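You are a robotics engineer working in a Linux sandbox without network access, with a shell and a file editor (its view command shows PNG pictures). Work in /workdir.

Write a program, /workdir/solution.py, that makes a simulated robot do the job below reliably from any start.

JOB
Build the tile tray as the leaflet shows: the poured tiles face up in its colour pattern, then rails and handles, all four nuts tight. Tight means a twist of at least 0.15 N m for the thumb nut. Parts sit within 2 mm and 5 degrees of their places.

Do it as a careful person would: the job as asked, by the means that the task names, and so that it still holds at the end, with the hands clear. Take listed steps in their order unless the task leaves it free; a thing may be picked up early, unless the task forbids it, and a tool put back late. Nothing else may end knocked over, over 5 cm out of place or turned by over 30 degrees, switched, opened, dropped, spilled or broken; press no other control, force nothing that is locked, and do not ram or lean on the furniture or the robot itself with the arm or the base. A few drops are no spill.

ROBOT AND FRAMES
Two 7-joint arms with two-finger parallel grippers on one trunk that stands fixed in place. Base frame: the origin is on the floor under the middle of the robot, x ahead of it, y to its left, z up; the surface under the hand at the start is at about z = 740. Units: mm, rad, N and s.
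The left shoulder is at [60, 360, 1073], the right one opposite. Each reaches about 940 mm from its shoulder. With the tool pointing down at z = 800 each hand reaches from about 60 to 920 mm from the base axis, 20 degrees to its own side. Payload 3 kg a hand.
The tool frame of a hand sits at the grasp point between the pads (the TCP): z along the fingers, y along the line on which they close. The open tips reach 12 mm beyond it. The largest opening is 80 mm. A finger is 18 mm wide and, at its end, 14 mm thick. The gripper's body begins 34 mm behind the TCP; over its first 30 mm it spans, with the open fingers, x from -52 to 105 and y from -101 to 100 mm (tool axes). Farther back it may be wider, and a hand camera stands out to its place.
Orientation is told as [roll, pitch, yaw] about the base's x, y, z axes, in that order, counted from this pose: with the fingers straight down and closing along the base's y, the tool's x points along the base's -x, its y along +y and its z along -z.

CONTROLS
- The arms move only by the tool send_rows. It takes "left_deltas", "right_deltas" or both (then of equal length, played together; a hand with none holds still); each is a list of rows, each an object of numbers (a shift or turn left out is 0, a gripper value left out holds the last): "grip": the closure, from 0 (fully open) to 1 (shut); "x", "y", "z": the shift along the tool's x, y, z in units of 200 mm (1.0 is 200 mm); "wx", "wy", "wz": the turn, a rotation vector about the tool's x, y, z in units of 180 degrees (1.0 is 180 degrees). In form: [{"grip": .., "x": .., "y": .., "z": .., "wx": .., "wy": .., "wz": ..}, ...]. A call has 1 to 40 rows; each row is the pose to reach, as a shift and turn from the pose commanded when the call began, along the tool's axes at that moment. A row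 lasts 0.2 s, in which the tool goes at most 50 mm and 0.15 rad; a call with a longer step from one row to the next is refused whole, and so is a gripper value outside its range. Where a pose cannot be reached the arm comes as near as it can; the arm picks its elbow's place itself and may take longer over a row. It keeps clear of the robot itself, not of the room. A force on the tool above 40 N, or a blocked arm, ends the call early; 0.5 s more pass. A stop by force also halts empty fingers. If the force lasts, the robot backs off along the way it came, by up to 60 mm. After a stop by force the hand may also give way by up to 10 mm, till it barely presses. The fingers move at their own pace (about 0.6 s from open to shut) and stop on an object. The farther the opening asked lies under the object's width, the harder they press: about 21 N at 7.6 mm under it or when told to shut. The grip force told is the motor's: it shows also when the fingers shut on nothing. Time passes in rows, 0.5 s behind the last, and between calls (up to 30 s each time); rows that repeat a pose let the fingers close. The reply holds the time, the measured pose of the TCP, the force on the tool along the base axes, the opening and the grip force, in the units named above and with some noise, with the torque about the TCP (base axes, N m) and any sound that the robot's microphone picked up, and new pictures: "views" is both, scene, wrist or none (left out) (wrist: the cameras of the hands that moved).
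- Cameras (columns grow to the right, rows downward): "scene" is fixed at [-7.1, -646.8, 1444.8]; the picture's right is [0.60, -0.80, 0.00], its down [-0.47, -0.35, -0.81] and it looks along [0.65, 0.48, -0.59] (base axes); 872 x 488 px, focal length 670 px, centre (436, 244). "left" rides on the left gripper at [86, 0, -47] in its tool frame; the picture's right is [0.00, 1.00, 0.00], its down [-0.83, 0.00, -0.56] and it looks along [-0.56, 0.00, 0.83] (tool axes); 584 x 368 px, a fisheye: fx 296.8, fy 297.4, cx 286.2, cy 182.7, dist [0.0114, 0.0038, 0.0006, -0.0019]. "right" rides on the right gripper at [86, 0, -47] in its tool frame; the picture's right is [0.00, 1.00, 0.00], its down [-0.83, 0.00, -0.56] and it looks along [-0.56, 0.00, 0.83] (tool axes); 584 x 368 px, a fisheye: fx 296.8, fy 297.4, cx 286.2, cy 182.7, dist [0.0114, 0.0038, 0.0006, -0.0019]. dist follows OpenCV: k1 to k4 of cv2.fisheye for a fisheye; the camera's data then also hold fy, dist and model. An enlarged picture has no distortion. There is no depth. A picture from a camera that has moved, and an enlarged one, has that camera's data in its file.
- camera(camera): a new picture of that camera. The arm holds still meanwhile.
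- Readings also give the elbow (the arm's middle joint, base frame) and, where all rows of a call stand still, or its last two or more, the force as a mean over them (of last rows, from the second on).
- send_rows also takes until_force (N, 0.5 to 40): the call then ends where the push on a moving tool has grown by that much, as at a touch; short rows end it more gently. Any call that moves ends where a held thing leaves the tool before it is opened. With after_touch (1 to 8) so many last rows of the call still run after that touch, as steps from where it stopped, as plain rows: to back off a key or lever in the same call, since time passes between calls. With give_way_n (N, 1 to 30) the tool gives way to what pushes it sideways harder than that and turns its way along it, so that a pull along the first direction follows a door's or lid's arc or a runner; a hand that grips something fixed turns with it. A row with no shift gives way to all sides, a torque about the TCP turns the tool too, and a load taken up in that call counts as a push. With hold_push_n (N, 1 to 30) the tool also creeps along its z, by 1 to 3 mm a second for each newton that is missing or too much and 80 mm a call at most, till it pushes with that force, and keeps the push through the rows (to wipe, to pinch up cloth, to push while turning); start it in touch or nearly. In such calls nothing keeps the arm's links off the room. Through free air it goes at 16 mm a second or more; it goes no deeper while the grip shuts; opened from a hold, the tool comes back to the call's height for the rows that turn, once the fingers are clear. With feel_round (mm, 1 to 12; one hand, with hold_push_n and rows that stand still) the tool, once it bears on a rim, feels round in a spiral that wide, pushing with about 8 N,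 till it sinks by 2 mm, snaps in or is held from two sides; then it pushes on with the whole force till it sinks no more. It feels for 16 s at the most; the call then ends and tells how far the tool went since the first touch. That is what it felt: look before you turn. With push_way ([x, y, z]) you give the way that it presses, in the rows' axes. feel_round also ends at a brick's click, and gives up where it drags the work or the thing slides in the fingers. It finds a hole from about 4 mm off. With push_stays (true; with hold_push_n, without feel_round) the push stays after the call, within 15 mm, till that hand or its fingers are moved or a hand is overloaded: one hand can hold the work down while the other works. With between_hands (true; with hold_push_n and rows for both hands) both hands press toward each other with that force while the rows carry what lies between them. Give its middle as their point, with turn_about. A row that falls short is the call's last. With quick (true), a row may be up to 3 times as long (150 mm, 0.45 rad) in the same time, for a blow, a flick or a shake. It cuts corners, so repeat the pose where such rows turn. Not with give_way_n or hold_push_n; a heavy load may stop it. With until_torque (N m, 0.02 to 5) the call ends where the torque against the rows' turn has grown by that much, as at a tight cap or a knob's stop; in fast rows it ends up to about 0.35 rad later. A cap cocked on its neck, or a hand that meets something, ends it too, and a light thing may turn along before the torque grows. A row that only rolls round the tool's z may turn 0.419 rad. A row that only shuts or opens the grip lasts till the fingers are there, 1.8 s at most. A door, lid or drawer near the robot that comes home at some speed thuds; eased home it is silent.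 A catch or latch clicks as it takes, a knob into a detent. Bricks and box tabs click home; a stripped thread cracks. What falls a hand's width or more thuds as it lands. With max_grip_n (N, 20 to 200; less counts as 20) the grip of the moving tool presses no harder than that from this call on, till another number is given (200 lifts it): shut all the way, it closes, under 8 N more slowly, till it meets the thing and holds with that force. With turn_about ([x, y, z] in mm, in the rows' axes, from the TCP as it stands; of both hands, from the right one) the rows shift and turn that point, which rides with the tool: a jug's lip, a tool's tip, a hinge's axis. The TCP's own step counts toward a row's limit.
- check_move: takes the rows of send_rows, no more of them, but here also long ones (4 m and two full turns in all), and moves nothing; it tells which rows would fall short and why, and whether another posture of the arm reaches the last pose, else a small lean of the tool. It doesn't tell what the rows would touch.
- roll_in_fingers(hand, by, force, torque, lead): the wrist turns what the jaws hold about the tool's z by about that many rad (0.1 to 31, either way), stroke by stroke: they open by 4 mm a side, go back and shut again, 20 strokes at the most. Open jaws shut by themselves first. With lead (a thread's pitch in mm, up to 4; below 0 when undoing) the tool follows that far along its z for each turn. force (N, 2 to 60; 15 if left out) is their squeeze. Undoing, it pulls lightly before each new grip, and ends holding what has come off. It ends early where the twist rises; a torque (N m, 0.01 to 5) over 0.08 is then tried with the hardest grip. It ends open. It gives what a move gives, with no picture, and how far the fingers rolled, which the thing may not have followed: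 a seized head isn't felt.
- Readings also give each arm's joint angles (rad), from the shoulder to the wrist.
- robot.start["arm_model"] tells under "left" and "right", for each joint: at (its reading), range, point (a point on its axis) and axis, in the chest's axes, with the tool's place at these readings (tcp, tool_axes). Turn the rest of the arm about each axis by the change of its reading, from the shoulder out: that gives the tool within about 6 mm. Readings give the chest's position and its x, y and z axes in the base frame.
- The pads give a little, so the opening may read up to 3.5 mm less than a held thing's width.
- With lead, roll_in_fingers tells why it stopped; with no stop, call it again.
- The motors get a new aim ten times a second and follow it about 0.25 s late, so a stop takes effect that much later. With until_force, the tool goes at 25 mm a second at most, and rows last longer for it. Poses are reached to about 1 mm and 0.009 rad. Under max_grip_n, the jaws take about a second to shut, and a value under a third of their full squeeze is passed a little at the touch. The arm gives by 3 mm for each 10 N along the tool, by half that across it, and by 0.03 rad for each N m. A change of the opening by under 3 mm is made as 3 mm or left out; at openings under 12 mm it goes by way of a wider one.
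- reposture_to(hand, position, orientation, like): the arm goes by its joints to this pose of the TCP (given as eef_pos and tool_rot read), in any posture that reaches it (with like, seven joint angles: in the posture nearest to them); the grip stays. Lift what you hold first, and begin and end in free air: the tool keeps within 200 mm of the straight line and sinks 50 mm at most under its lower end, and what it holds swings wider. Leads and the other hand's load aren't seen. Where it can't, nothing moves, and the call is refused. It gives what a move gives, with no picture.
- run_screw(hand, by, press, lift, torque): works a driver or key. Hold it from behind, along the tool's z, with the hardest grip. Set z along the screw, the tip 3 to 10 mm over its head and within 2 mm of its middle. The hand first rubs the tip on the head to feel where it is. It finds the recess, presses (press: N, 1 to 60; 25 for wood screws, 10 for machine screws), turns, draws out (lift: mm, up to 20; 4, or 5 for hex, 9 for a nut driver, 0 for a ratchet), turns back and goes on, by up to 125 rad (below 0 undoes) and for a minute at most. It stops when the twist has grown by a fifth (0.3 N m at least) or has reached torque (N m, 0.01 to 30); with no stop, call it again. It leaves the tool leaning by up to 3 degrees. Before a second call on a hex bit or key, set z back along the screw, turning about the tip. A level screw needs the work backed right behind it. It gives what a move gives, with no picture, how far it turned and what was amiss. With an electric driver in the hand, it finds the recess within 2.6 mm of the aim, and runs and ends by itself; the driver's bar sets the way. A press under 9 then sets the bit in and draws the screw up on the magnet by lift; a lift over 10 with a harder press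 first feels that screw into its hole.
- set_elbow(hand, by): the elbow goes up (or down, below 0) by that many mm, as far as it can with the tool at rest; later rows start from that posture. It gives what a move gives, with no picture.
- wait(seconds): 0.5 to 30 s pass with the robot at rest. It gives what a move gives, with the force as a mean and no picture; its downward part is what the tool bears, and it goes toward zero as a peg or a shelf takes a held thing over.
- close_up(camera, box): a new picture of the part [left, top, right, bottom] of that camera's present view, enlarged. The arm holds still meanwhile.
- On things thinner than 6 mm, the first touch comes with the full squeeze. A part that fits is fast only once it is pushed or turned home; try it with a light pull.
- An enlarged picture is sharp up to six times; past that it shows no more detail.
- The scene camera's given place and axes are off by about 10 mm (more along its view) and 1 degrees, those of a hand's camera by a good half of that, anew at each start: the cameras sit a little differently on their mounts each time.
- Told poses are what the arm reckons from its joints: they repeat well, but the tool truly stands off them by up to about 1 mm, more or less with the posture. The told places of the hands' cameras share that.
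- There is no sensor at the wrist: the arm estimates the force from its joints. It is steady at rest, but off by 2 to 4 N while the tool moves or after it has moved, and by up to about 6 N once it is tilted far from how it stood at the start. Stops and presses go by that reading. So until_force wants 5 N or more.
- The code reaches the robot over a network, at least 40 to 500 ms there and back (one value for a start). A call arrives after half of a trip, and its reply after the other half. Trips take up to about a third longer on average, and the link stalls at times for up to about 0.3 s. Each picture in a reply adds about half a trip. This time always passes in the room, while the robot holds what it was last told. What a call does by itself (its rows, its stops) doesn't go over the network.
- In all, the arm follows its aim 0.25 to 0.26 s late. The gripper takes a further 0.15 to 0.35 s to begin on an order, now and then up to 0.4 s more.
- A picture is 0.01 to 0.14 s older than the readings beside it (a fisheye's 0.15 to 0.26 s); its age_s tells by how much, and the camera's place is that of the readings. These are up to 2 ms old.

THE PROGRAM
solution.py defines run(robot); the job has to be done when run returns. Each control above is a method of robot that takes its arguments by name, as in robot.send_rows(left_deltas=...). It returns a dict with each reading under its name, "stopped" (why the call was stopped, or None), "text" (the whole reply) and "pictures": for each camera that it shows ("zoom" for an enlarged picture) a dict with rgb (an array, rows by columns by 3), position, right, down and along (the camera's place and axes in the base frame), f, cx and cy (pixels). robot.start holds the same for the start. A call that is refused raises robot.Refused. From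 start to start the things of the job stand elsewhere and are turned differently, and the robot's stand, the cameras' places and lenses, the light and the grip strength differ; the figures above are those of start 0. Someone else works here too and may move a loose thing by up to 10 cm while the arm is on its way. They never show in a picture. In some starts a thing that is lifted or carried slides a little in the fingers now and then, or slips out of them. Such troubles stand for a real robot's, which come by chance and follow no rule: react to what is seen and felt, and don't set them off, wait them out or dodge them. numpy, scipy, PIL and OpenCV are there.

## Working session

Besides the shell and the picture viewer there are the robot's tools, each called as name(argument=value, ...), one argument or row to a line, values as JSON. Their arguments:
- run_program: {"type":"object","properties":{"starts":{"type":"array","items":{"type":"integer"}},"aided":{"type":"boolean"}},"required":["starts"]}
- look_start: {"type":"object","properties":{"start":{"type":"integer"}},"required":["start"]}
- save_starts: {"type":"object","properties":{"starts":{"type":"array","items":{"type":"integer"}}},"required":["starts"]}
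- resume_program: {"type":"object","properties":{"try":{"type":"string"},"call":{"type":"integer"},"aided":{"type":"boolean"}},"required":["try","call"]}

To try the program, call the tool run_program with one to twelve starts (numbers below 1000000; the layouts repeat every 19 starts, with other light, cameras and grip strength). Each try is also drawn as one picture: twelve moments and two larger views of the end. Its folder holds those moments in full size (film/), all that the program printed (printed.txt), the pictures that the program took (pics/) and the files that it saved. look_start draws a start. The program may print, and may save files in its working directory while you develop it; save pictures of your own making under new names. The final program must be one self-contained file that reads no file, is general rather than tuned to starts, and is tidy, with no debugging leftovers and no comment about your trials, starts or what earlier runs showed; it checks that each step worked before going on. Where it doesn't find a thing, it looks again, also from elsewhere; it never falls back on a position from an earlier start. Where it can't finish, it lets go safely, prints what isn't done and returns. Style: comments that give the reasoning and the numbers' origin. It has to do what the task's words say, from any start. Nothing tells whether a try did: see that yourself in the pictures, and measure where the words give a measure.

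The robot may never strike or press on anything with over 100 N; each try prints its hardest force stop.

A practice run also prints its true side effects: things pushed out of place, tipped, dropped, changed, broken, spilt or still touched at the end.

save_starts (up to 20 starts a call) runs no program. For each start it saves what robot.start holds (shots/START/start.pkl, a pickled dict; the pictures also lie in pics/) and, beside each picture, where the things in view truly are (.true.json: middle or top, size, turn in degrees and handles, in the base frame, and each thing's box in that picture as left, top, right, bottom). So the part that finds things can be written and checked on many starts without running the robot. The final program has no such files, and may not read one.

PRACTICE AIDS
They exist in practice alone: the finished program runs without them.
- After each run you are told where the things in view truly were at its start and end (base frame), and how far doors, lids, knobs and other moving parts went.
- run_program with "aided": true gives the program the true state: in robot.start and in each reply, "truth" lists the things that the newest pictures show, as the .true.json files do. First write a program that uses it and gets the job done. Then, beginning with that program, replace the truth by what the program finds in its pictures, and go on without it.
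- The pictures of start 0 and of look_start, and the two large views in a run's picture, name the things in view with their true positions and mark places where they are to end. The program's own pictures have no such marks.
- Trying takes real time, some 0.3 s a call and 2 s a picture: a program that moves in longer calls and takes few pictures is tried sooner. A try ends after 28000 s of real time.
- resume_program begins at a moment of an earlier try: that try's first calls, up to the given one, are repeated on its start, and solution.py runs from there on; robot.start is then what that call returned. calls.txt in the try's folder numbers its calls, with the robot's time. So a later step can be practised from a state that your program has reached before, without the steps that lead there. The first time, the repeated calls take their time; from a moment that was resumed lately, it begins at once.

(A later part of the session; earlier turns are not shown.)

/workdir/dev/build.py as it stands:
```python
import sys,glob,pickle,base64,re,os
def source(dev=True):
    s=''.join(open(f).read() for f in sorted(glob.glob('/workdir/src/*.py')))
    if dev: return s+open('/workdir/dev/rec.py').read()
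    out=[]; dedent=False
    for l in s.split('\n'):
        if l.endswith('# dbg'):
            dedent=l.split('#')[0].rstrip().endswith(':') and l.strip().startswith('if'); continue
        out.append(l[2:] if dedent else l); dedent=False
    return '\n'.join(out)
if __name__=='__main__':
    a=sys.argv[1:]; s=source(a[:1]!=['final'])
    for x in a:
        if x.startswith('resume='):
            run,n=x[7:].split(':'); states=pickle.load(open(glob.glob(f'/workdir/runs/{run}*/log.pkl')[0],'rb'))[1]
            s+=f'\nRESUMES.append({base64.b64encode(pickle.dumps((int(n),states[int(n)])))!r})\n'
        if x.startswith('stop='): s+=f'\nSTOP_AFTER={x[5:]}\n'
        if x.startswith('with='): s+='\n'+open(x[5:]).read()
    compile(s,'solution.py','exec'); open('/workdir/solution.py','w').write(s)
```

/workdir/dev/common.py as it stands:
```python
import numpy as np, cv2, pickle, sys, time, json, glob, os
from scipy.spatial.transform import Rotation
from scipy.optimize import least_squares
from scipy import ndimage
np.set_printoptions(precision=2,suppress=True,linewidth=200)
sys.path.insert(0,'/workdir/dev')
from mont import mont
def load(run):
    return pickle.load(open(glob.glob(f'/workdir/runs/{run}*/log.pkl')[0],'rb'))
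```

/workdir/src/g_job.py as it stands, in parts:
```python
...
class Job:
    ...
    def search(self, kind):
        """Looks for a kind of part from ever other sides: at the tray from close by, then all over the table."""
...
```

run_program(
  starts=[337,338,339,340,341,342,343,344,345,346,347,348],
)

```text
start 337: the program ran to its end; ended at 2188 s after 581 calls; force stops 0; side effects: none; picture: runs/049_start337/film.png
truly, at the start (base frame, mm): tray base middle [583.0, -10.0, 760.0], turned -91.0 degrees; poured tile middle [449.0, 230.0, 744.0], turned 62.0 degrees; poured tile middle [531.0, 331.0, 744.0], turned -9.0 degrees; poured tile middle [407.0, -13.0, 744.0], turned 94.0 degrees; poured tile middle [602.0, 202.0, 744.0], turned -14.0 degrees; poured tile middle [693.0, 172.0, 744.0], turned 105.0 degrees; poured tile middle [704.0, 279.0, 744.0], turned 105.0 degrees; poured tile middle [742.0, -4.0, 744.0], turned 115.0 degrees; poured tile middle [428.0, 399.0, 744.0], turned 19.0 degrees; poured tile middle [776.0, 471.0, 744.0], turned -27.0 degrees; poured tile middle [547.0, 408.0, 744.0], turned -123.0 degrees; poured tile middle [497.0, 546.0, 744.0], turned -1.0 degrees; poured tile middle [800.0, 303.0, 744.0], turned 180.0 degrees; side rail middle [597.0, -211.0, 748.0], turned -2.0 degrees; tray handle middle [520.0, -329.0, 758.0], turned -112.0 degrees; side rail middle [575.0, -252.0, 748.0], turned 0.0 degrees
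truly, at the end (base frame, mm): tray base middle [581.0, -14.0, 760.0], turned -91.0 degrees; poured tile middle [636.0, 64.0, 756.0], turned 89.0 degrees; poured tile middle [580.0, -94.0, 756.0], turned -1.0 degrees; poured tile middle [529.0, 14.0, 756.0], turned 179.0 degrees; poured tile middle [530.0, 66.0, 756.0], turned -1.0 degrees; poured tile middle [528.0, -39.0, 756.0], turned -1.0 degrees; poured tile middle [581.0, -41.0, 756.0], turned -1.0 degrees; poured tile middle [634.0, -41.0, 756.0], turned -1.0 degrees; poured tile middle [583.0, 65.0, 756.0], turned -91.0 degrees; poured tile middle [633.0, -95.0, 756.0], turned -1.0 degrees; poured tile middle [582.0, 12.0, 756.0], turned -91.0 degrees; poured tile middle [635.0, 11.0, 756.0], turned -91.0 degrees; poured tile middle [527.0, -93.0, 756.0], turned 89.0 degrees; side rail middle [674.0, -16.0, 760.0], turned 89.0 degrees; tray handle middle [579.0, -133.0, 786.0], turned -91.0 degrees; side rail middle [488.0, -12.0, 760.0], turned 89.0 degrees
mishap at 0 orange the fingers shut to 0.0 mm on a thing 48.0 mm wide
mishap at 19 nut stopped in row 12 (right hand): the held thing left the tool; the comm
mishap at 19 nut another face of the part is up

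start 338: the program ran to its end; ended at 1812 s after 514 calls; force stops 0; side effects: none; picture: runs/049_start338/film.png
truly, at the start (base frame, mm): tray base middle [645.0, -20.0, 760.0], turned -90.0 degrees; poured tile middle [599.0, 201.0, 744.0], turned -86.0 degrees; poured tile middle [546.0, 515.0, 744.0], turned -23.0 degrees; poured tile middle [783.0, 478.0, 744.0], turned 100.0 degrees; poured tile middle [508.0, 390.0, 744.0], turned 19.0 degrees; poured tile middle [791.0, 51.0, 744.0], turned -5.0 degrees; poured tile middle [481.0, 272.0, 744.0], turned -101.0 degrees; poured tile middle [469.0, 195.0, 744.0], turned -119.0 degrees; poured tile middle [639.0, 501.0, 744.0], turned 85.0 degrees; poured tile middle [922.0, 260.0, 744.0], turned 163.0 degrees; poured tile middle [467.0, 100.0, 744.0], turned -14.0 degrees; poured tile middle [631.0, 383.0, 744.0], turned -130.0 degrees; poured tile middle [698.0, 238.0, 744.0], turned -141.0 degrees; side rail middle [630.0, -189.0, 748.0], turned -175.0 degrees; tray handle middle [711.0, -297.0, 758.0], turned -84.0 degrees; side rail middle [625.0, -252.0, 748.0], turned 0.0 degrees
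truly, at the end (base frame, mm): tray base middle [643.0, -22.0, 760.0], turned -90.0 degrees; poured tile middle [590.0, -101.0, 756.0], turned -180.0 degrees; poured tile middle [643.0, 58.0, 756.0], turned 0.0 degrees; poured tile middle [695.0, -48.0, 756.0], turned 0.0 degrees; poured tile middle [590.0, 58.0, 756.0], turned -90.0 degrees; poured tile middle [696.0, 5.0, 756.0], turned -90.0 degrees; poured tile middle [643.0, 5.0, 756.0], turned -90.0 degrees; poured tile middle [643.0, -48.0, 756.0], turned -90.0 degrees; poured tile middle [643.0, -101.0, 756.0], turned 90.0 degrees; poured tile middle [696.0, -101.0, 756.0], turned 90.0 degrees; poured tile middle [590.0, 5.0, 756.0], turned 0.0 degrees; poured tile middle [590.0, -48.0, 756.0], turned -90.0 degrees; poured tile middle [695.0, 58.0, 756.0], turned -90.0 degrees; side rail middle [737.0, -22.0, 760.0], turned -90.0 degrees; tray handle middle [644.0, -142.0, 786.0], turned -90.0 degrees; side rail middle [550.0, -22.0, 760.0], turned 90.0 degrees

start 339: the program ran to its end; ended at 1982 s after 604 calls; force stops 3, the hardest at 40 N; side effects: none; picture: runs/049_start339/film.png
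truly, at the start (base frame, mm): tray base middle [665.0, 82.0, 760.0], turned 171.0 degrees; poured tile middle [526.0, 378.0, 744.0], turned -2.0 degrees; poured tile middle [637.0, 353.0, 744.0], turned -56.0 degrees; poured tile middle [546.0, 613.0, 744.0], turned -151.0 degrees; poured tile middle [694.0, 459.0, 744.0], turned 125.0 degrees; poured tile middle [471.0, 175.0, 744.0], turned -7.0 degrees; poured tile middle [640.0, 611.0, 744.0], turned -106.0 degrees; poured tile middle [559.0, 257.0, 744.0], turned 138.0 degrees; poured tile middle [701.0, 262.0, 744.0], turned -70.0 degrees; poured tile middle [780.0, 327.0, 744.0], turned 121.0 degrees; poured tile middle [880.0, 495.0, 744.0], turned -16.0 degrees; poured tile middle [514.0, 457.0, 744.0], turned -89.0 degrees; poured tile middle [786.0, 452.0, 744.0], turned -173.0 degrees; side rail middle [475.0, -114.0, 748.0], turned 87.0 degrees; tray handle middle [699.0, -171.0, 758.0], turned -83.0 degrees; side rail middle [683.0, -107.0, 748.0], turned 179.0 degrees
truly, at the end (base frame, mm): tray base middle [595.0, 40.0, 760.0], turned -177.0 degrees; poured tile middle [678.0, -8.0, 756.0], turned 3.0 degrees; poured tile middle [516.0, 36.0, 756.0], turned -87.0 degrees; poured tile middle [569.0, 39.0, 756.0], turned 93.0 degrees; poured tile middle [519.0, -18.0, 756.0], turned 93.0 degrees; poured tile middle [675.0, 45.0, 756.0], turned 93.0 degrees; poured tile middle [622.0, 42.0, 756.0], turned -87.0 degrees; poured tile middle [572.0, -14.0, 756.0], turned -177.0 degrees; poured tile middle [625.0, -11.0, 756.0], turned -177.0 degrees; poured tile middle [672.0, 98.0, 756.0], turned 93.0 degrees; poured tile middle [619.0, 95.0, 756.0], turned 3.0 degrees; poured tile middle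 [566.0, 92.0, 756.0], turned -177.0 degrees; poured tile middle [513.0, 89.0, 756.0], turned -177.0 degrees; side rail middle [601.0, -52.0, 760.0], turned 3.0 degrees; tray handle middle [715.0, 47.0, 786.0], turned 3.0 degrees; side rail middle [590.0, 133.0, 760.0], turned -177.0 degrees
mishap at 0 orange the fingers met something on their way down
mishap at 9 teal stopped in row 14 (left hand): the force on the tool passed its limit 
mishap at 11 orange stopped in row 2 (left hand): the force on the tool passed its limit a

start 340: the program ran to its end; ended at 872 s after 494 calls; force stops 0; side effects: none; picture: runs/049_start340/film.png
truly, at the start (base frame, mm): tray base middle [723.0, 72.0, 760.0], turned -95.0 degrees; poured tile middle [898.0, 493.0, 744.0], turned -110.0 degrees; poured tile middle [581.0, 552.0, 744.0], turned -82.0 degrees; poured tile middle [622.0, 469.0, 744.0], turned -115.0 degrees; poured tile middle [916.0, 301.0, 744.0], turned -65.0 degrees; poured tile middle [567.0, 180.0, 744.0], turned 2.0 degrees; poured tile middle [576.0, 259.0, 744.0], turned -34.0 degrees; poured tile middle [511.0, 7.0, 744.0], turned 79.0 degrees; poured tile middle [787.0, 449.0, 744.0], turned 84.0 degrees; poured tile middle [750.0, 295.0, 744.0], turned 23.0 degrees; poured tile middle [520.0, 335.0, 744.0], turned -173.0 degrees; poured tile middle [508.0, 476.0, 744.0], turned -12.0 degrees; poured tile middle [662.0, 376.0, 744.0], turned 135.0 degrees; side rail middle [675.0, -100.0, 748.0], turned 0.0 degrees; tray handle middle [732.0, -403.0, 758.0], turned -9.0 degrees; side rail middle [616.0, -149.0, 748.0], turned -173.0 degrees
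truly, at the end (base frame, mm): tray base middle [676.0, 59.0, 760.0], turned -98.0 degrees; poured tile middle [780.0, 621.0, 744.0], turned -120.0 degrees; poured tile middle [619.0, 39.0, 756.0], turned 172.0 degrees; poured tile middle [725.0, 26.0, 756.0], turned -97.0 degrees; poured tile middle [718.0, -27.0, 756.0], turned 172.0 degrees; poured tile middle [665.0, -20.0, 756.0], turned -98.0 degrees; poured tile middle [672.0, 32.0, 756.0], turned -7.0 degrees; poured tile middle [627.0, 92.0, 756.0], turned 83.0 degrees; poured tile middle [864.0, 420.0, 744.0], turned 88.0 degrees; poured tile middle [633.0, 145.0, 756.0], turned -98.0 degrees; poured tile middle [679.0, 85.0, 756.0], turned 83.0 degrees; poured tile middle [686.0, 138.0, 756.0], turned -7.0 degrees; poured tile middle [612.0, -13.0, 756.0], turned -8.0 degrees; side rail middle [675.0, -100.0, 748.0], turned 0.0 degrees; tray handle middle [732.0, -403.0, 758.0], turned -9.0 degrees; side rail middle [616.0, -149.0, 748.0], turned -173.0 degrees
mishap at 1 magenta the fingers shut to 0.0 mm on a thing 48.0 mm wide
mishap at 10 magenta the part doesn't show clearly from close by
mishap at 10 magenta a part can't be gripped where it lies
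mishap at 10 magenta a part can't be gripped where it lies
mishap at 10 magenta a part can't be gripped where it lies
mishap at 10 magenta a part can't be gripped where it lies
mishap at 10 magenta a part can't be gripped where it lies
mishap at 10 magenta a part can't be gripped where it lies
mishap at 10 magenta a part can't be gripped where it lies
mishap at 10 magenta a part can't be gripped where it lies
mishap at 10 magenta a part can't be gripped where it lies
mishap at 10 magenta a part can't be gripped where it lies
mishap at 10 magenta a part can't be gripped where it lies
mishap at 10 magenta a part can't be gripped where it lies
Not finished: a part can't be gripped where it lies. Still to be mounted: {'magenta': 1, 'orange': 1, 'rail': 2, 'handle': 2, 'nut': 4}
Traceback (most recent call last):
  File "solution.py", line 2277, in run
    job.fill(places[0])
    ~~~~~~~~^^^^^^^^^^^
  File "solution.py", line 2252, in fill
    raise Unfinished(trouble or "no way was found to bring the next part to its place")
<run_path>.Unfinished: a part can't be gripped where it lies

start 341: the program ran to its end; ended at 2017 s after 538 calls; force stops 0; side effects: none; picture: runs/049_start341/film.png
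truly, at the start (base frame, mm): tray base middle [631.0, 134.0, 760.0], turned -95.0 degrees; poured tile middle [803.0, 351.0, 744.0], turned 101.0 degrees; poured tile middle [870.0, 433.0, 744.0], turned 78.0 degrees; poured tile middle [492.0, 671.0, 744.0], turned 61.0 degrees; poured tile middle [540.0, 485.0, 744.0], turned 156.0 degrees; poured tile middle [471.0, 181.0, 744.0], turned 11.0 degrees; poured tile middle [864.0, 514.0, 744.0], turned 130.0 degrees; poured tile middle [464.0, 79.0, 744.0], turned -179.0 degrees; poured tile middle [508.0, 333.0, 744.0], turned 8.0 degrees; poured tile middle [672.0, 349.0, 744.0], turned 177.0 degrees; poured tile middle [738.0, 436.0, 744.0], turned -23.0 degrees; poured tile middle [458.0, 469.0, 744.0], turned 43.0 degrees; poured tile middle [767.0, 593.0, 744.0], turned 92.0 degrees; side rail middle [667.0, -33.0, 748.0], turned -2.0 degrees; tray handle middle [605.0, -255.0, 758.0], turned 91.0 degrees; side rail middle [598.0, -119.0, 748.0], turned -4.0 degrees
truly, at the end (base frame, mm): tray base middle [627.0, 132.0, 760.0], turned -94.0 degrees; poured tile middle [568.0, 57.0, 756.0], turned -4.0 degrees; poured tile middle [682.0, 155.0, 756.0], turned -4.0 degrees; poured tile middle [628.0, 159.0, 756.0], turned -94.0 degrees; poured tile middle [580.0, 215.0, 756.0], turned 176.0 degrees; poured tile middle [572.0, 110.0, 756.0], turned -94.0 degrees; poured tile middle [678.0, 102.0, 756.0], turned -4.0 degrees; poured tile middle [576.0, 162.0, 756.0], turned 86.0 degrees; poured tile middle [621.0, 53.0, 756.0], turned -94.0 degrees; poured tile middle [674.0, 49.0, 756.0], turned 176.0 degrees; poured tile middle [625.0, 106.0, 756.0], turned -4.0 degrees; poured tile middle [632.0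, 211.0, 756.0], turned -94.0 degrees; poured tile middle [685.0, 208.0, 756.0], turned -4.0 degrees; side rail middle [535.0, 139.0, 760.0], turned -94.0 degrees; tray handle middle [636.0, 251.0, 786.0], turned -94.0 degrees; side rail middle [719.0, 126.0, 760.0], turned -94.0 degrees
mishap at 3 purple the fingers shut to 0.0 mm on a thing 48.0 mm wide

start 342: the program ran to its end; ended at 1988 s after 537 calls; force stops 0; side effects: none; picture: runs/049_start342/film.png
truly, at the start (base frame, mm): tray base middle [635.0, 30.0, 760.0], turned 85.0 degrees; poured tile middle [640.0, 378.0, 744.0], turned 14.0 degrees; poured tile middle [797.0, 369.0, 744.0], turned -32.0 degrees; poured tile middle [475.0, 525.0, 744.0], turned -27.0 degrees; poured tile middle [776.0, 273.0, 744.0], turned 26.0 degrees; poured tile middle [538.0, 256.0, 744.0], turned 136.0 degrees; poured tile middle [469.0, 413.0, 744.0], turned -130.0 degrees; poured tile middle [467.0, -1.0, 744.0], turned 31.0 degrees; poured tile middle [572.0, 451.0, 744.0], turned 171.0 degrees; poured tile middle [692.0, 565.0, 744.0], turned 84.0 degrees; poured tile middle [666.0, 495.0, 744.0], turned -83.0 degrees; poured tile middle [556.0, 340.0, 744.0], turned -103.0 degrees; poured tile middle [696.0, 260.0, 744.0], turned -92.0 degrees; side rail middle [731.0, -405.0, 748.0], turned 90.0 degrees; tray handle middle [564.0, -237.0, 758.0], turned -90.0 degrees; side rail middle [625.0, -202.0, 748.0], turned 0.0 degrees
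truly, at the end (base frame, mm): tray base middle [624.0, 40.0, 760.0], turned 93.0 degrees; poured tile middle [673.0, 123.0, 756.0], turned -87.0 degrees; poured tile middle [620.0, 119.0, 756.0], turned 3.0 degrees; poured tile middle [679.0, 17.0, 756.0], turned -177.0 degrees; poured tile middle [567.0, 116.0, 756.0], turned -86.0 degrees; poured tile middle [573.0, 10.0, 756.0], turned -177.0 degrees; poured tile middle [626.0, 14.0, 756.0], turned 93.0 degrees; poured tile middle [570.0, 63.0, 756.0], turned 93.0 degrees; poured tile middle [676.0, 70.0, 756.0], turned -177.0 degrees; poured tile middle [682.0, -36.0, 756.0], turned 93.0 degrees; poured tile middle [623.0, 67.0, 756.0], turned -87.0 degrees; poured tile middle [629.0, -39.0, 756.0], turned -87.0 degrees; poured tile middle [576.0, -42.0, 756.0], turned -177.0 degrees; side rail middle [532.0, 34.0, 760.0], turned 93.0 degrees; tray handle middle [632.0, -79.0, 786.0], turned -87.0 degrees; side rail middle [718.0, 45.0, 760.0], turned -87.0 degrees
mishap at 16 nut there is no room for the fingers
mishap at 17 nut another face of the part is up
mishap at 17 nut another face of the part is up

start 343: the program ran to its end; ended at 1794 s after 577 calls; force stops 0; side effects: none; picture: runs/049_start343/film.png
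truly, at the start (base frame, mm): tray base middle [732.0, 77.0, 760.0], turned -96.0 degrees; poured tile middle [904.0, 466.0, 744.0], turned 84.0 degrees; poured tile middle [638.0, 285.0, 744.0], turned 120.0 degrees; poured tile middle [531.0, 9.0, 744.0], turned -149.0 degrees; poured tile middle [557.0, 336.0, 744.0], turned -7.0 degrees; poured tile middle [563.0, 204.0, 744.0], turned 173.0 degrees; poured tile middle [533.0, 549.0, 744.0], turned -59.0 degrees; poured tile middle [865.0, 283.0, 744.0], turned -175.0 degrees; poured tile middle [635.0, 524.0, 744.0], turned -129.0 degrees; poured tile middle [843.0, 367.0, 744.0], turned -52.0 degrees; poured tile middle [709.0, 373.0, 744.0], turned 46.0 degrees; poured tile middle [785.0, 273.0, 744.0], turned -78.0 degrees; poured tile middle [760.0, 544.0, 744.0], turned 132.0 degrees; side rail middle [667.0, -113.0, 748.0], turned 0.0 degrees; tray handle middle [600.0, -217.0, 758.0], turned -94.0 degrees; side rail middle [675.0, -152.0, 748.0], turned 0.0 degrees
truly, at the end (base frame, mm): tray base middle [598.0, 58.0, 760.0], turned -97.0 degrees; poured tile middle [660.0, 131.0, 756.0], turned -7.0 degrees; poured tile middle [588.0, -20.0, 756.0], turned -7.0 degrees; poured tile middle [549.0, 91.0, 756.0], turned -97.0 degrees; poured tile middle [555.0, 144.0, 756.0], turned -7.0 degrees; poured tile middle [542.0, 39.0, 756.0], turned 173.0 degrees; poured tile middle [601.0, 85.0, 756.0], turned 173.0 degrees; poured tile middle [647.0, 25.0, 756.0], turned 83.0 degrees; poured tile middle [654.0, 78.0, 756.0], turned 83.0 degrees; poured tile middle [641.0, -27.0, 756.0], turned 173.0 degrees; poured tile middle [594.0, 32.0, 756.0], turned -97.0 degrees; poured tile middle [608.0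, 137.0, 756.0], turned 173.0 degrees; poured tile middle [535.0, -14.0, 756.0], turned -7.0 degrees; side rail middle [506.0, 70.0, 760.0], turned -97.0 degrees; tray handle middle [583.0, -59.0, 786.0], turned -97.0 degrees; side rail middle [690.0, 47.0, 760.0], turned 83.0 degrees

start 344: the program ran to its end; ended at 1822 s after 605 calls; force stops 0; side effects: none; picture: runs/049_start344/film.png
truly, at the start (base frame, mm): tray base middle [703.0, -39.0, 760.0], turned -91.0 degrees; poured tile middle [887.0, 285.0, 744.0], turned 128.0 degrees; poured tile middle [719.0, 400.0, 744.0], turned 64.0 degrees; poured tile middle [756.0, 500.0, 744.0], turned -53.0 degrees; poured tile middle [597.0, 393.0, 744.0], turned 144.0 degrees; poured tile middle [669.0, 161.0, 744.0], turned -157.0 degrees; poured tile middle [570.0, 279.0, 744.0], turned 101.0 degrees; poured tile middle [878.0, -87.0, 744.0], turned 31.0 degrees; poured tile middle [648.0, 295.0, 744.0], turned -154.0 degrees; poured tile middle [881.0, 374.0, 744.0], turned 96.0 degrees; poured tile middle [754.0, 288.0, 744.0], turned 164.0 degrees; poured tile middle [632.0, 539.0, 744.0], turned 52.0 degrees; poured tile middle [871.0, 203.0, 744.0], turned 159.0 degrees; side rail middle [725.0, -200.0, 748.0], turned 0.0 degrees; tray handle middle [683.0, -312.0, 758.0], turned -91.0 degrees; side rail middle [761.0, -252.0, 748.0], turned 2.0 degrees
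truly, at the end (base frame, mm): tray base middle [654.0, -19.0, 760.0], turned -91.0 degrees; poured tile middle [708.0, 59.0, 756.0], turned 89.0 degrees; poured tile middle [655.0, 60.0, 756.0], turned 89.0 degrees; poured tile middle [655.0, 7.0, 756.0], turned 179.0 degrees; poured tile middle [602.0, 61.0, 756.0], turned 179.0 degrees; poured tile middle [600.0, -44.0, 756.0], turned 179.0 degrees; poured tile middle [601.0, 8.0, 756.0], turned -1.0 degrees; poured tile middle [706.0, -47.0, 756.0], turned 89.0 degrees; poured tile middle [652.0, -99.0, 756.0], turned 89.0 degrees; poured tile middle [705.0, -100.0, 756.0], turned -1.0 degrees; poured tile middle [653.0, -46.0, 756.0], turned 179.0 degrees; poured tile middle [707.0, 6.0, 756.0], turned -91.0 degrees; poured tile middle [599.0, -98.0, 756.0], turned 89.0 degrees; side rail middle [747.0, -21.0, 760.0], turned 89.0 degrees; tray handle middle [652.0, -139.0, 786.0], turned -91.0 degrees; side rail middle [561.0, -17.0, 760.0], turned 89.0 degrees

start 345: the program ran to its end; ended at 1814 s after 572 calls; force stops 0; side effects: none; picture: runs/049_start345/film.png
truly, at the start (base frame, mm): tray base middle [695.0, -47.0, 760.0], turned -53.0 degrees; poured tile middle [863.0, 168.0, 744.0], turned -83.0 degrees; poured tile middle [674.0, 394.0, 744.0], turned -78.0 degrees; poured tile middle [582.0, 332.0, 744.0], turned 136.0 degrees; poured tile middle [753.0, 234.0, 744.0], turned 154.0 degrees; poured tile middle [574.0, 541.0, 744.0], turned -65.0 degrees; poured tile middle [583.0, 202.0, 744.0], turned 171.0 degrees; poured tile middle [679.0, 177.0, 744.0], turned 175.0 degrees; poured tile middle [671.0, 283.0, 744.0], turned -79.0 degrees; poured tile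 middle [503.0, 209.0, 744.0], turned -48.0 degrees; poured tile middle [891.0, 383.0, 744.0], turned 166.0 degrees; poured tile middle [678.0, 521.0, 744.0], turned -115.0 degrees; poured tile middle [844.0, 254.0, 744.0], turned -178.0 degrees; side rail middle [507.0, -200.0, 748.0], turned -92.0 degrees; tray handle middle [674.0, -309.0, 758.0], turned -80.0 degrees; side rail middle [683.0, -250.0, 748.0], turned 2.0 degrees
truly, at the end (base frame, mm): tray base middle [638.0, -39.0, 760.0], turned -75.0 degrees; poured tile middle [670.0, 51.0, 756.0], turned -165.0 degrees; poured tile middle [658.0, -116.0, 756.0], turned -166.0 degrees; poured tile middle [632.0, -13.0, 756.0], turned -165.0 degrees; poured tile middle [709.0, -103.0, 756.0], turned -166.0 degrees; poured tile middle [683.0, 0.0, 756.0], turned -165.0 degrees; poured tile middle [645.0, -65.0, 756.0], turned -166.0 degrees; poured tile middle [580.0, -27.0, 756.0], turned -165.0 degrees; poured tile middle [593.0, -78.0, 756.0], turned -166.0 degrees; poured tile middle [567.0, 25.0, 756.0], turned 15.0 degrees; poured tile middle [696.0, -52.0, 756.0], turned 105.0 degrees; poured tile middle [618.0, 38.0, 756.0], turned -75.0 degrees; poured tile middle [607.0, -129.0, 756.0], turned 105.0 degrees; side rail middle [548.0, -63.0, 760.0], turned -75.0 degrees; tray handle middle [669.0, -154.0, 786.0], turned -76.0 degrees; side rail middle [728.0, -15.0, 760.0], turned 104.0 degrees
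mishap at 17 nut the part won't go into its place

start 346: the program ran to its end; ended at 1917 s after 589 calls; force stops 0; side effects: none; picture: runs/049_start346/film.png
truly, at the start (base frame, mm): tray base middle [695.0, 80.0, 760.0], turned -90.0 degrees; poured tile middle [872.0, 421.0, 744.0], turned -165.0 degrees; poured tile middle [567.0, 308.0, 744.0], turned -82.0 degrees; poured tile middle [662.0, 399.0, 744.0], turned -41.0 degrees; poured tile middle [807.0, 522.0, 744.0], turned -1.0 degrees; poured tile middle [520.0, 68.0, 744.0], turned -69.0 degrees; poured tile middle [767.0, 256.0, 744.0], turned 83.0 degrees; poured tile middle [540.0, 155.0, 744.0], turned 74.0 degrees; poured tile middle [533.0, 408.0, 744.0], turned 83.0 degrees; poured tile middle [798.0, 337.0, 744.0], turned -170.0 degrees; poured tile middle [594.0, 555.0, 744.0], turned 65.0 degrees; poured tile middle [649.0, 302.0, 744.0], turned 98.0 degrees; poured tile middle [746.0, 415.0, 744.0], turned 79.0 degrees; side rail middle [874.0, 131.0, 748.0], turned 84.0 degrees; tray handle middle [695.0, -455.0, 758.0], turned -51.0 degrees; side rail middle [623.0, -132.0, 748.0], turned 2.0 degrees
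truly, at the end (base frame, mm): tray base middle [675.0, 79.0, 760.0], turned -100.0 degrees; poured tile middle [741.0, 147.0, 756.0], turned 80.0 degrees; poured tile middle [732.0, 96.0, 756.0], turned 170.0 degrees; poured tile middle [680.0, 105.0, 756.0], turned 170.0 degrees; poured tile middle [713.0, -9.0, 756.0], turned -100.0 degrees; poured tile middle [689.0, 157.0, 756.0], turned -10.0 degrees; poured tile middle [670.0, 53.0, 756.0], turned 80.0 degrees; poured tile middle [628.0, 114.0, 756.0], turned -10.0 degrees; poured tile middle [618.0, 61.0, 756.0], turned 80.0 degrees; poured tile middle [637.0, 166.0, 756.0], turned 80.0 degrees; poured tile middle [722.0, 43.0, 756.0], turned -100.0 degrees; poured tile middle [661.0, 0.0, 756.0], turned -10.0 degrees; poured tile middle [609.0, 9.0, 756.0], turned 80.0 degrees; side rail middle [767.0, 63.0, 760.0], turned 80.0 degrees; tray handle middle [654.0, -39.0, 786.0], turned -100.0 degrees; side rail middle [584.0, 95.0, 760.0], turned -100.0 degrees
mishap at 1 magenta the fingers met something on their way down

start 347: the program ran to its end; ended at 1821 s after 590 calls; force stops 0; side effects: none; picture: runs/049_start347/film.png
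truly, at the start (base frame, mm): tray base middle [691.0, 48.0, 760.0], turned 171.0 degrees; poured tile middle [841.0, 292.0, 744.0], turned 100.0 degrees; poured tile middle [870.0, 493.0, 744.0], turned -62.0 degrees; poured tile middle [522.0, 295.0, 744.0], turned 17.0 degrees; poured tile middle [507.0, 508.0, 744.0], turned -120.0 degrees; poured tile middle [713.0, 304.0, 744.0], turned -117.0 degrees; poured tile middle [634.0, 313.0, 744.0], turned 9.0 degrees; poured tile middle [727.0, 218.0, 744.0], turned -160.0 degrees; poured tile middle [782.0, 511.0, 744.0], turned -172.0 degrees; poured tile middle [723.0, 406.0, 744.0], turned 166.0 degrees; poured tile middle [653.0, 605.0, 744.0], turned -102.0 degrees; poured tile middle [643.0, 426.0, 744.0], turned -178.0 degrees; poured tile middle [539.0, 415.0, 744.0], turned -174.0 degrees; side rail middle [617.0, -105.0, 748.0], turned -3.0 degrees; tray handle middle [870.0, -340.0, 758.0], turned 175.0 degrees; side rail middle [675.0, -152.0, 748.0], turned 0.0 degrees
truly, at the end (base frame, mm): tray base middle [629.0, 39.0, 760.0], turned 172.0 degrees; poured tile middle [557.0, 102.0, 756.0], turned 173.0 degrees; poured tile middle [610.0, 95.0, 756.0], turned 173.0 degrees; poured tile middle [603.0, 43.0, 756.0], turned -98.0 degrees; poured tile middle [715.0, 82.0, 756.0], turned 172.0 degrees; poured tile middle [708.0, 29.0, 756.0], turned -7.0 degrees; poured tile middle [655.0, 36.0, 756.0], turned -97.0 degrees; poured tile middle [596.0, -10.0, 756.0], turned 82.0 degrees; poured tile middle [550.0, 50.0, 756.0], turned 173.0 degrees; poured tile middle [543.0, -3.0, 756.0], turned -97.0 degrees; poured tile middle [662.0, 88.0, 756.0], turned -98.0 degrees; poured tile middle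 [648.0, -17.0, 756.0], turned 82.0 degrees; poured tile middle [701.0, -23.0, 756.0], turned 172.0 degrees; side rail middle [617.0, -53.0, 760.0], turned -8.0 degrees; tray handle middle [510.0, 55.0, 786.0], turned 172.0 degrees; side rail middle [642.0, 132.0, 760.0], turned 173.0 degrees
mishap at 1 magenta the fingers shut to 0.0 mm on a thing 48.0 mm wide
mishap at 15 handle stopped in row 9 (right hand): the held thing left the tool; the comma

start 348: the program ran to its end; ended at 1882 s after 601 calls; force stops 1, the hardest at 40 N; side effects: none; picture: runs/049_start348/film.png
truly, at the start (base frame, mm): tray base middle [789.0, 19.0, 760.0], turned -84.0 degrees; poured tile middle [820.0, 474.0, 744.0], turned -98.0 degrees; poured tile middle [821.0, 230.0, 744.0], turned -124.0 degrees; poured tile middle [724.0, 233.0, 744.0], turned 49.0 degrees; poured tile middle [807.0, 346.0, 744.0], turned -9.0 degrees; poured tile middle [663.0, 318.0, 744.0], turned -172.0 degrees; poured tile middle [568.0, 319.0, 744.0], turned 166.0 degrees; poured tile middle [578.0, 161.0, 744.0], turned -34.0 degrees; poured tile middle [743.0, 561.0, 744.0], turned -89.0 degrees; poured tile middle [576.0, 536.0, 744.0], turned -107.0 degrees; poured tile middle [591.0, 453.0, 744.0], turned -179.0 degrees; poured tile middle [733.0, 406.0, 744.0], turned 105.0 degrees; poured tile middle [885.0, 368.0, 744.0], turned -155.0 degrees; side rail middle [781.0, -179.0, 748.0], turned 15.0 degrees; tray handle middle [684.0, -503.0, 758.0], turned 94.0 degrees; side rail middle [574.0, -35.0, 748.0], turned -103.0 degrees
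truly, at the end (base frame, mm): tray base middle [659.0, -20.0, 760.0], turned -84.0 degrees; poured tile middle [615.0, -105.0, 756.0], turned -84.0 degrees; poured tile middle [710.0, 11.0, 756.0], turned -84.0 degrees; poured tile middle [656.0, 6.0, 756.0], turned 6.0 degrees; poured tile middle [598.0, 53.0, 756.0], turned 6.0 degrees; poured tile middle [610.0, -53.0, 756.0], turned 96.0 degrees; poured tile middle [715.0, -41.0, 756.0], turned -174.0 degrees; poured tile middle [604.0, 0.0, 756.0], turned 6.0 degrees; poured tile middle [651.0, 59.0, 756.0], turned -174.0 degrees; poured tile middle [720.0, -94.0, 756.0], turned -84.0 degrees; poured tile middle [662.0, -47.0, 756.0], turned 96.0 degrees; poured tile middle [668.0, -99.0, 756.0], turned 6.0 degrees; poured tile middle [704.0, 64.0, 756.0], turned 96.0 degrees; side rail middle [751.0, -11.0, 760.0], turned 96.0 degrees; tray handle middle [647.0, 98.0, 786.0], turned 96.0 degrees; side rail middle [567.0, -30.0, 760.0], turned -84.0 degrees
mishap at 5 teal a part is no longer where it was: {'handle': 1}
mishap at 5 teal the part has been moved
mending 17 nut
```

```bash
cd /workdir && grep -n "^##" runs/049_start340/trace.txt | sed -n '/PLACE 10/,$p' | head -30 | cut -c1-170; echo; for f in runs/049_start339 runs/049_start348; do echo == $f; grep -B5 -A1 "^[0-9].*passed its limit" $f/trace.txt | cut -c1-175; done; cat dev/plan.py | head -30; cat /tmp/m3.py
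```

```text
446:## === PLACE 10 magenta
447:## checkpoint 290 real 523
448:## pick magenta left [862.77 418.15 740.  ] cost 0.63 lean 11.46 swing 0.37
452:##   part False [863.   418.89 740.  ] -1.58 moved [0.23 0.74 0.  ]
453:## !!! MISHAP the part doesn't show clearly from close by
470:##     confirm magenta [870.47 422.96 728.84] 0.08 0.95 1.00 1.00
471:## survey True {}
472:## checkpoint 309 real 550
473:## pick orange left [897.04 490.84 740.  ] cost 1.55 lean 20.63 swing 0.13
477:##     confirm magenta [867.27 416.15 733.99] 0.05 0.81 1.00 0.97
479:##   part True [897.29 492.53 739.41] 69.79 moved [ 0.25  1.69 -0.59]
485:##   picked 0.65 [ 1.2  -0.   -0.03] [ 0. -0. -0.]
488:##   held 0.67 0.66 [-0.02  0.   -0.08] [-0. -7.  0.]
491:##     confirm magenta [869.45 408.66 735.63] 0.02 0.90 0.84 0.87
492:## set down orange [780. 620. 740.]
497:## checkpoint 326 real 576
498:## !!! MISHAP a part can't be gripped where it lies
515:##     confirm magenta [872.08 424.78 726.32] 0.08 0.95 1.00 1.00
516:## survey True {}
517:## checkpoint 342 real 598
518:## !!! MISHAP a part can't be gripped where it lies
534:##     confirm magenta [873.47 425.35 724.04] 0.09 0.95 1.00 1.00
535:## survey True {}
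536:## checkpoint 357 real 620
537:## !!! MISHAP a part can't be gripped where it lies
553:##     confirm magenta [874.02 426.38 722.36] 0.10 0.95 1.00 1.00
554:## survey True {}
555:## checkpoint 372 real 640
556:## !!! MISHAP a part can't be gripped where it lies
572:##     confirm magenta [874.07 427.13 721.81] 0.10 0.97 1.00 1.00

== runs/049_start339
155 send_rows left_=15 (3.0) 266.9 [520.2, -16.6, 800.9] [0.0, 0.001, 0.056] [-3.0, 0.5, 1.7] 47.3 24.9
156 close_up camer=left box=[126, 100, 413, 329] (1.4)
##   held 0.94 0.95 [ 0.01 -0.02  0.03] [0. 4. 0.]
##   tray 0.71 [597.08  41.12 739.62] -177.14 moved 0.87
157 send_rows left_=3 (1.5) 269.3 [521.0, -16.2, 776.7] [0.0, 0.001, 0.058] [-2.6, 1.1, 1.6] 47.3 25.3
158 send_rows left_=2 until=7 (1.4) 270.8 [520.3, -15.4, 770.7] [0.0, 0.001, 0.058] [-3.2, 1.2, 1.1] 47.3 24.6 stopped in row 2 (left hand): the force on the tool passed its l
##   lowered 4.02 [0.07 0.44 0.84] [-1. -2. -6.]
--
278 close_up camer=left box=[130, 70, 289, 217] (1.3)
##   part True [881.01 494.54 739.71] 74.09 moved [ 0.75  1.42 -0.29]
279 send_rows left_=1 (1.4) 447.8 [881.8, 485.2, 840.0] [0.4, -0.039, -1.321] [-3.7, 1.0, -0.1] 0.0 19.9
280 send_rows left_=3 (1.0) 449.4 [882.1, 486.4, 775.1] [0.4, -0.039, -1.321] [-2.7, 1.4, 1.1] 0.0 19.2
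281 send_rows left_=9 until=6 (1.7) 451.6 [882.5, 487.0, 766.1] [0.4, -0.039, -1.321] [-2.6, 1.1, 1.5] 0.0 19.6 stopped in row 7 (left hand): the force on the tool changed by 
282 send_rows left_=14 (2.9) 455.4 [802.0, 508.0, 767.4] [0.407, -0.04, -1.32] [-2.4, 0.8, 3.4] 9.7 0.0 stopped in row 14 (left hand): the force on the tool passed its limit a
283 send_rows left_=4 (0.9) 457.0 [801.1, 507.8, 845.3] [0.405, -0.04, -1.319] [-2.8, 2.2, -0.7] 0.0 0.0
--
352 send_rows left_=4 (2.2) 571.6 [515.1, 90.5, 777.5] [-0.002, 0.0, 0.05] [-3.1, 1.3, 1.5] 47.3 24.9
353 send_rows left_=1 until=7 (1.6) 573.2 [514.9, 90.9, 773.5] [-0.001, 0.0, 0.049] [-4.3, 1.3, 3.6] 47.3 25.1 stopped in row 1 (left hand): the force on the tool changed by a
##   lowered 6.49 [-0.26  0.8   1.09] [1. 2. 3.]
354 send_rows left_=2 (2.9) 575.3 [515.2, 89.5, 773.5] [-0.002, -0.005, 0.056] [-2.6, -1.6, 0.2] 47.3 24.7
##   again [ 0.04 -0.6   1.09] [ 2. -3. -4.]
355 send_rows left_=2 (1.5) 576.4 [514.3, 90.0, 773.5] [-0.004, -0.004, 0.057] [-3.6, -0.2, 2.2] 47.3 24.9 stopped in row 2 (left hand): the force on the tool passed its limit
## !!! MISHAP stopped in row 2 (left hand): the force on the tool passed its limit at 40 N (the readings are from after the stop); the commanded pose is now the measured one
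== runs/049_start348
    TEXT fingers rolled: 6.004 | strokes: 5
##   rolled 6.00 None [736.9 108.9 796.1] -2.56 0.64
522 roll_in_fingers hand=left by=19 force=30 torqu=0.25 lead=1.0 (18.2) 1139.4 [737.5, 108.6, 795.9] [0.004, 0.018, -1.126] [0.9, -0.4, -0.4] 31.5 0.0 the twist at the wrist r
    TEXT fingers rolled: 0.192 | strokes: 2 | stopped: the twist at the wrist rose to the torque asked for
##   rolled 0.19 the twist at the wrist rose to the torque asked for [737.5 108.6 795.9] 0.12 0.15
523 roll_in_fingers hand=left by=6 force=30 torqu=0.25 lead=1.0 (9.9) 1153.8 [737.6, 107.5, 799.7] [0.002, 0.012, -1.444] [-0.2, -0.3, 2.9] 0.0 33.2 the force on the tool pass
    TEXT stops so far: 1, the hardest at 40 N | stopped: the force on the tool passed its limit at 40 N (the readings are from after the stop); the commanded pose is now the m
from lib import *
def job_at(name,n=None):
    r=Replay(name); n=n or max(r.states); job=Job(Rec(r)); put_state(job,r.states[n]); return job,r,n
from lib import *
ims=[]
for a in sys.argv[1:]:
    name,ns=a.split(':'); r=Replay(name,1)
    for n in map(int,ns.split(',')):
        im=cv2.imread(r.files[n]); k=340/max(im.shape[:2]); im=cv2.resize(im,None,fx=k,fy=k,interpolation=cv2.INTER_AREA); cv2.putText(im,str(n),(3,14),0,0.5,(255,255,255),1); ims.append(im)
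mont(ims,4)
```

```bash
cd /workdir && sed -n 449,452p runs/049_start340/trace.txt | cut -c1-150; grep -A32 "^523 roll" runs/049_start348/trace.txt | cut -c1-150 | grep -v TEXT | head -24; grep -B24 "^523 roll" runs/049_start348/trace.txt | grep "^##" | cut -c1-120; PYTHONPATH=dev dev/py /tmp/m3.py 049_start340:292,293,294 2>&1 | tail -3
```

```text
291 send_rows left_=14 (1.9) 510.4 [860.5, 418.4, 829.6] [0.002, -0.194, -0.023] [-1.4, 1.0, -1.6] 79.9 0.0
292 camera camer=left (1.0)
293 close_up camer=left box=[206, 74, 378, 207] (1.5)
##   part False [863.   418.89 740.  ] -1.58 moved [0.23 0.74 0.  ]
523 roll_in_fingers hand=left by=6 force=30 torqu=0.25 lead=1.0 (9.9) 1153.8 [737.6, 107.5, 799.7] [0.002, 0.012, -1.444] [-0.2, -0.3, 2.9] 0.0 33.2 t
##   rolled 0.30 the force on the tool passed its limit at 40 N (the readings are from after the stop); the commanded pose is now the measured one [73
524 send_rows left_=1 (1.5) 1155.1 [737.5, 107.5, 799.6] [0.002, 0.012, -1.444] [-0.5, 0.2, 1.8] 30.9 0.1
525 send_rows left_=8 (1.1) 1157.3 [737.7, 106.8, 799.4] [0.016, 0.002, -0.321] [-1.0, 0.6, -1.0] 30.9 0.0
526 set_elbow hand=left by=300 (0.5) 1158.3 [737.8, 107.2, 799.5] [0.016, 0.002, -0.325] [-0.8, 1.0, -1.0] 30.9 0.0
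527 roll_in_fingers hand=left by=19 force=30 torqu=0.25 lead=1.0 (1.7) 1161.4 [737.8, 107.2, 799.7] [0.014, 0.002, -0.326] [0.3, 0.1, -1.2] 0.0 18.0 t
##   rolled 0.00 the jaws are shut, and hold nothing [737.8 107.2 799.7] 0.84 0.01
528 send_rows left_=1 (0.6) 1162.7 [737.8, 107.2, 799.7] [0.014, 0.002, -0.326] [0.3, 0.1, -1.3] 33.0 0.0
529 send_rows left_=1 (0.5) 1163.6 [736.8, 107.5, 823.6] [0.014, 0.002, -0.326] [1.1, 0.5, -1.0] 33.0 0.1
## checkpoint 529 real 1217
530 send_rows left_=2 (0.7) 1165.3 [738.0, 107.8, 857.4] [-0.004, 0.002, -0.408] [1.0, -0.2, -1.0] 79.8 0.1
531 close_up camer=left box=[132, 45, 426, 304] (0.9)
##   tray 0.62 [658.06 -21.47 739.15] 96.38 moved 1.00
##   seated 0.92 0.98 1.15 [0.94 0.03 0.66] [0. 0. 0.] 0.92
532 send_rows left_=16 (1.9) 1170.0 [736.7, 108.3, 829.1] [0.0, -0.002, -2.504] [0.2, 0.2, -0.9] 79.8 0.0
533 send_rows left_=1 (0.7) 1171.7 [737.3, 108.5, 829.1] [0.0, -0.002, -2.504] [-0.9, 0.6, -0.2] 36.7 0.0
534 send_rows left_=1 (0.4) 1172.6 [737.9, 108.2, 809.9] [0.002, -0.002, -2.503] [1.1, 2.5, -1.0] 36.7 0.1
535 send_rows left_=3 until=9 (0.7) 1174.1 [737.7, 108.3, 788.1] [0.0, -0.002, -2.503] [-0.4, 2.2, 0.6] 36.7 0.1
536 send_rows left_=1 (1.4) 1175.3 [737.6, 108.4, 788.6] [0.0, -0.002, -2.504] [-3.2, 4.1, 2.0] 19.8 42.7
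537 roll_in_fingers hand=left by=19 force=30 torqu=0.25 lead=1.0 (13.6) 1187.1 [738.1, 108.7, 788.4] [0.002, 0.0, -2.681] [-0.3, -0.2, -0.7] 31.7 0.1 
##   rolled 0.04 the twist at the wrist rose to the torque asked for [738.1 108.7 788.4] -1.31 0.42
538 roll_in_fingers hand=left by=6 force=30 torqu=0.25 lead=1.0 (37.4) 1222.8 [737.8, 108.4, 788.8] [-0.003, -0.005, -1.136] [0.7, 0.8, 0.1] 31.7 0.0 
##   rolled 4.59 the twist at the wrist rose to the torque asked for [737.8 108.4 788.8] 0.09 0.16
539 roll_in_fingers hand=left by=6 force=30 torqu=0.25 lead=1.0 (13.5) 1234.7 [737.7, 108.7, 788.8] [-0.002, -0.005, -1.157] [0.3, -0.2, -1.3] 32.0 0.
##   held 1.00 0.97 [-0.02 -0.1   0.06] [0. 0. 0.]
##   tray 0.53 [657.99 -21.3  740.09] 96.40 moved 2.25
##   stud 0.95 [0.24 0.04]
##   nut [ 0.41  0.36 -3.17] [ 1. -4.  1.]
##   rolled 18.85 None [738.3 108.  794.5] -2.60 0.68
##   rolled 15.71 None [737.2 108.1 793.8] -2.60 0.65
##   rolled 4.83 the twist at the wrist rose to the torque asked for [737.2 108.1 794.1] -0.33 0.25
##   rolled 2.51 the twist at the wrist rose to the torque asked for [737.2 109.  795. ] 0.17 0.15
##   rolled 6.00 None [736.9 108.9 796.1] -2.56 0.64
##   rolled 0.19 the twist at the wrist rose to the torque asked for [737.5 108.6 795.9] 0.12 0.15
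  File "/workdir/dev/common.py", line 1, in <module>
    import numpy as np, cv2, pickle, sys, time, json, glob, os
ModuleNotFoundError: No module named 'cv2'
```

```bash
cd /workdir && cat dev/py; sed -n 1,60p dev/lib.py | cut -c1-200; cp /tmp/m3.py dev/m3.py; dev/py dev/m3.py 049_start340:292,293 2>&1 | tail -3;  python3 - <<'E'
import glob,re
for f in sorted(glob.glob('/workdir/runs/049*/trace.txt')):
    out=[];cur=[]
    for l in open(f):
        m=re.search(r'##   rolled\s+([\d.]+) .*\[.* ([\d.]+) *\]',l)
        if m: cur.append('%.0f'%(float(m.group(2))-789))
        elif cur and 'seated' in l: out.append(' '.join(cur)); cur=[]
    print(f[-13:-10],' | '.join(out))
E
```

```text
#!/bin/bash
cd /workdir; rm -f view/a.png; PYTHONPATH=/workdir/dev:$PYTHONPATH python3 "$@"
import sys,glob
sys.path.insert(0,'/workdir/dev')
from common import *
from build import source
open('/tmp/all.py','w').write(source())
exec(compile(source(),'/tmp/all.py','exec'),globals())
def tool_of(r,h): return frame(r[h+'_eef_pos'],Rotation.from_euler('xyz',r[h+'_tool_rot']).as_matrix()@DOWN)
def views_of(log,mounts):
    R={}; out={}
    for i,(n,kw,r) in enumerate(log):
        R.update(r)
        if n in('close_up','camera') and kw['camera']!='scene':
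            h=kw['camera']; out[i]=View(r['pictures']['zoom' if n=='close_up' else h],tool_of(R,h),mounts[h],R[h+'_finger_gap']); out[i].arm=h
    return out
def overlay(v,items,around=(),k=2,search=True,im=None):
    if im is None: im=cv2.resize(v.rgb[...,::-1],None,fx=k,fy=k,interpolation=cv2.INTER_CUBIC)
    for shape,pose in items:
        o=Outline(v,shape,pose,[a for a in list(around)+list(items) if a[1] is not pose])
        if len(o)==0: continue
        o.search(1); ok=o.support(pose)
        for p,g in zip(o.pixels,ok): cv2.circle(im,tuple(np.round((p+0.5)*k*16-8).astype(int)),16,(0,255,0) if g else (0,0,255),-1,cv2.LINE_AA,4)
    return im
class Done(BaseException): pass
class Replay:
    """gives the logged replies of a run back"""
    replaying=True
    class Refused(Exception): pass
    def __init__(s,run,first=0,last=10**9):
        s.dir=glob.glob(f'/workdir/runs/{run}*/')[0]; s.log,s.states=pickle.load(open(s.dir+'log.pkl','rb')); s.n=first; s.last=last
        files=sorted((f for f in glob.glob(s.dir+'pics/*.png') if not os.path.basename(f).startswith('000')),key=lambda f:int(os.path.basename(f).split('_')[0]))
        ns=[n for n,(a,b,r) in sorted(s.log.items()) if n and not isinstance(r,str) and r.get('pictures')]
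        s.files=dict(zip(ns,files[len(files)-len(ns):]))
        s.start=s.full(0) if first==0 else {}
    def full(s,n):
        r=dict(s.log[n][2])
        if r.get('pictures'):
            r['pictures']={k:dict(v,rgb=cv2.imread(s.files[n] if n else f'{s.dir}pics/000_{k}.png')[...,::-1]) for k,v in r['pictures'].items()}
        return r
    def __getattr__(s,name):
        def call(**kw):
            s.n+=1
            if s.n>s.last or s.n not in s.log: raise Done('end')
            if s.log[s.n][0]!=name: raise Done(f'diverged at {s.n}: {name} for {s.log[s.n][0]}')
            if isinstance(s.log[s.n][2],str): raise s.Refused(s.log[s.n][2])
            return s.full(s.n)
        return call
def replay(name,first=0,last=10**9):
    global RESUME
    r=Replay(name,first,last); RESUME=(first,r.states[first]) if first else None
    try: run(r)
    except Done as e: print(e)
def view_at(r,n):
    """the view of call n, with the mounts of the last checkpoint before it"""
    R={}
    for k in sorted(r.log):
        if k<=n and not isinstance(r.log[k][2],str): R.update(r.log[k][2])
    st=r.states[max(k for k in r.states if k<n)]; h=r.log[n][1]['camera']; a=st['arms'][h=='right']
    pic=r.full(n)['pictures']; pic=pic.get('zoom') or pic[h]
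    return View(pic,tool_of(R,h),a['mount'],R[h+'_finger_gap'],a.get('green',np.array([100,120,98.]))),st
def table_of(st):
337 4 3 3 3 3 3 | 3 -0 -1 -1 -1 -1 | 4 2 2 2 | 4 3 2 2 2 2 3
338 2 1 0 -0 1 | 3 1 2 3 3 | 2 -2 -2 -2 -3 -3 | 4 1 1 1 1 1
339 3 1 -0 -0 | 4 1 1 0 -0 | 3 2 0 0 | 1 -1 -1 0
340 
341 2 -1 -1 -1 -1 -1 -1 | 4 1 1 2 3 4 | 5 3 3 4 6 8 | 2 -1 -1 -1 -2 -3
342 3 1 1 1 1 1 0 0 | 3 1 2 1 | 3 0 1 2 2 2 1 1 1 | 3 2 1 1 1 1 1 1
343 5 3 3 3 | 4 4 5 5 6 6 | 4 1 1 0 1 1 0 | 4 3 4 4 4 4
344 4 3 3 3 3 | 2 1 1 1 | 3 2 1 1 1 2 2 3 | 4 3 3 2 2 3 3
345 4 1 0 1 2 3 | 4 1 0 0 1 2 | 3 -0 2 3 3 2 | 4 1 2 3 3
346 3 3 3 4 4 | 3 2 2 2 | 4 2 3 3 3 3 | 5 4 4 4 4
347 2 0 -1 -2 -3 | 2 0 1 1 1 1 2 2 | 4 3 3 3 4 4 | 3 2 2 3 4
348 2 -0 -0 -0 | 6 5 5 6 7 7 11 11 | -1 -0 -0 | 4 2 2 3 3 2 2 | 3 1 -1 -1 -1 -1
```

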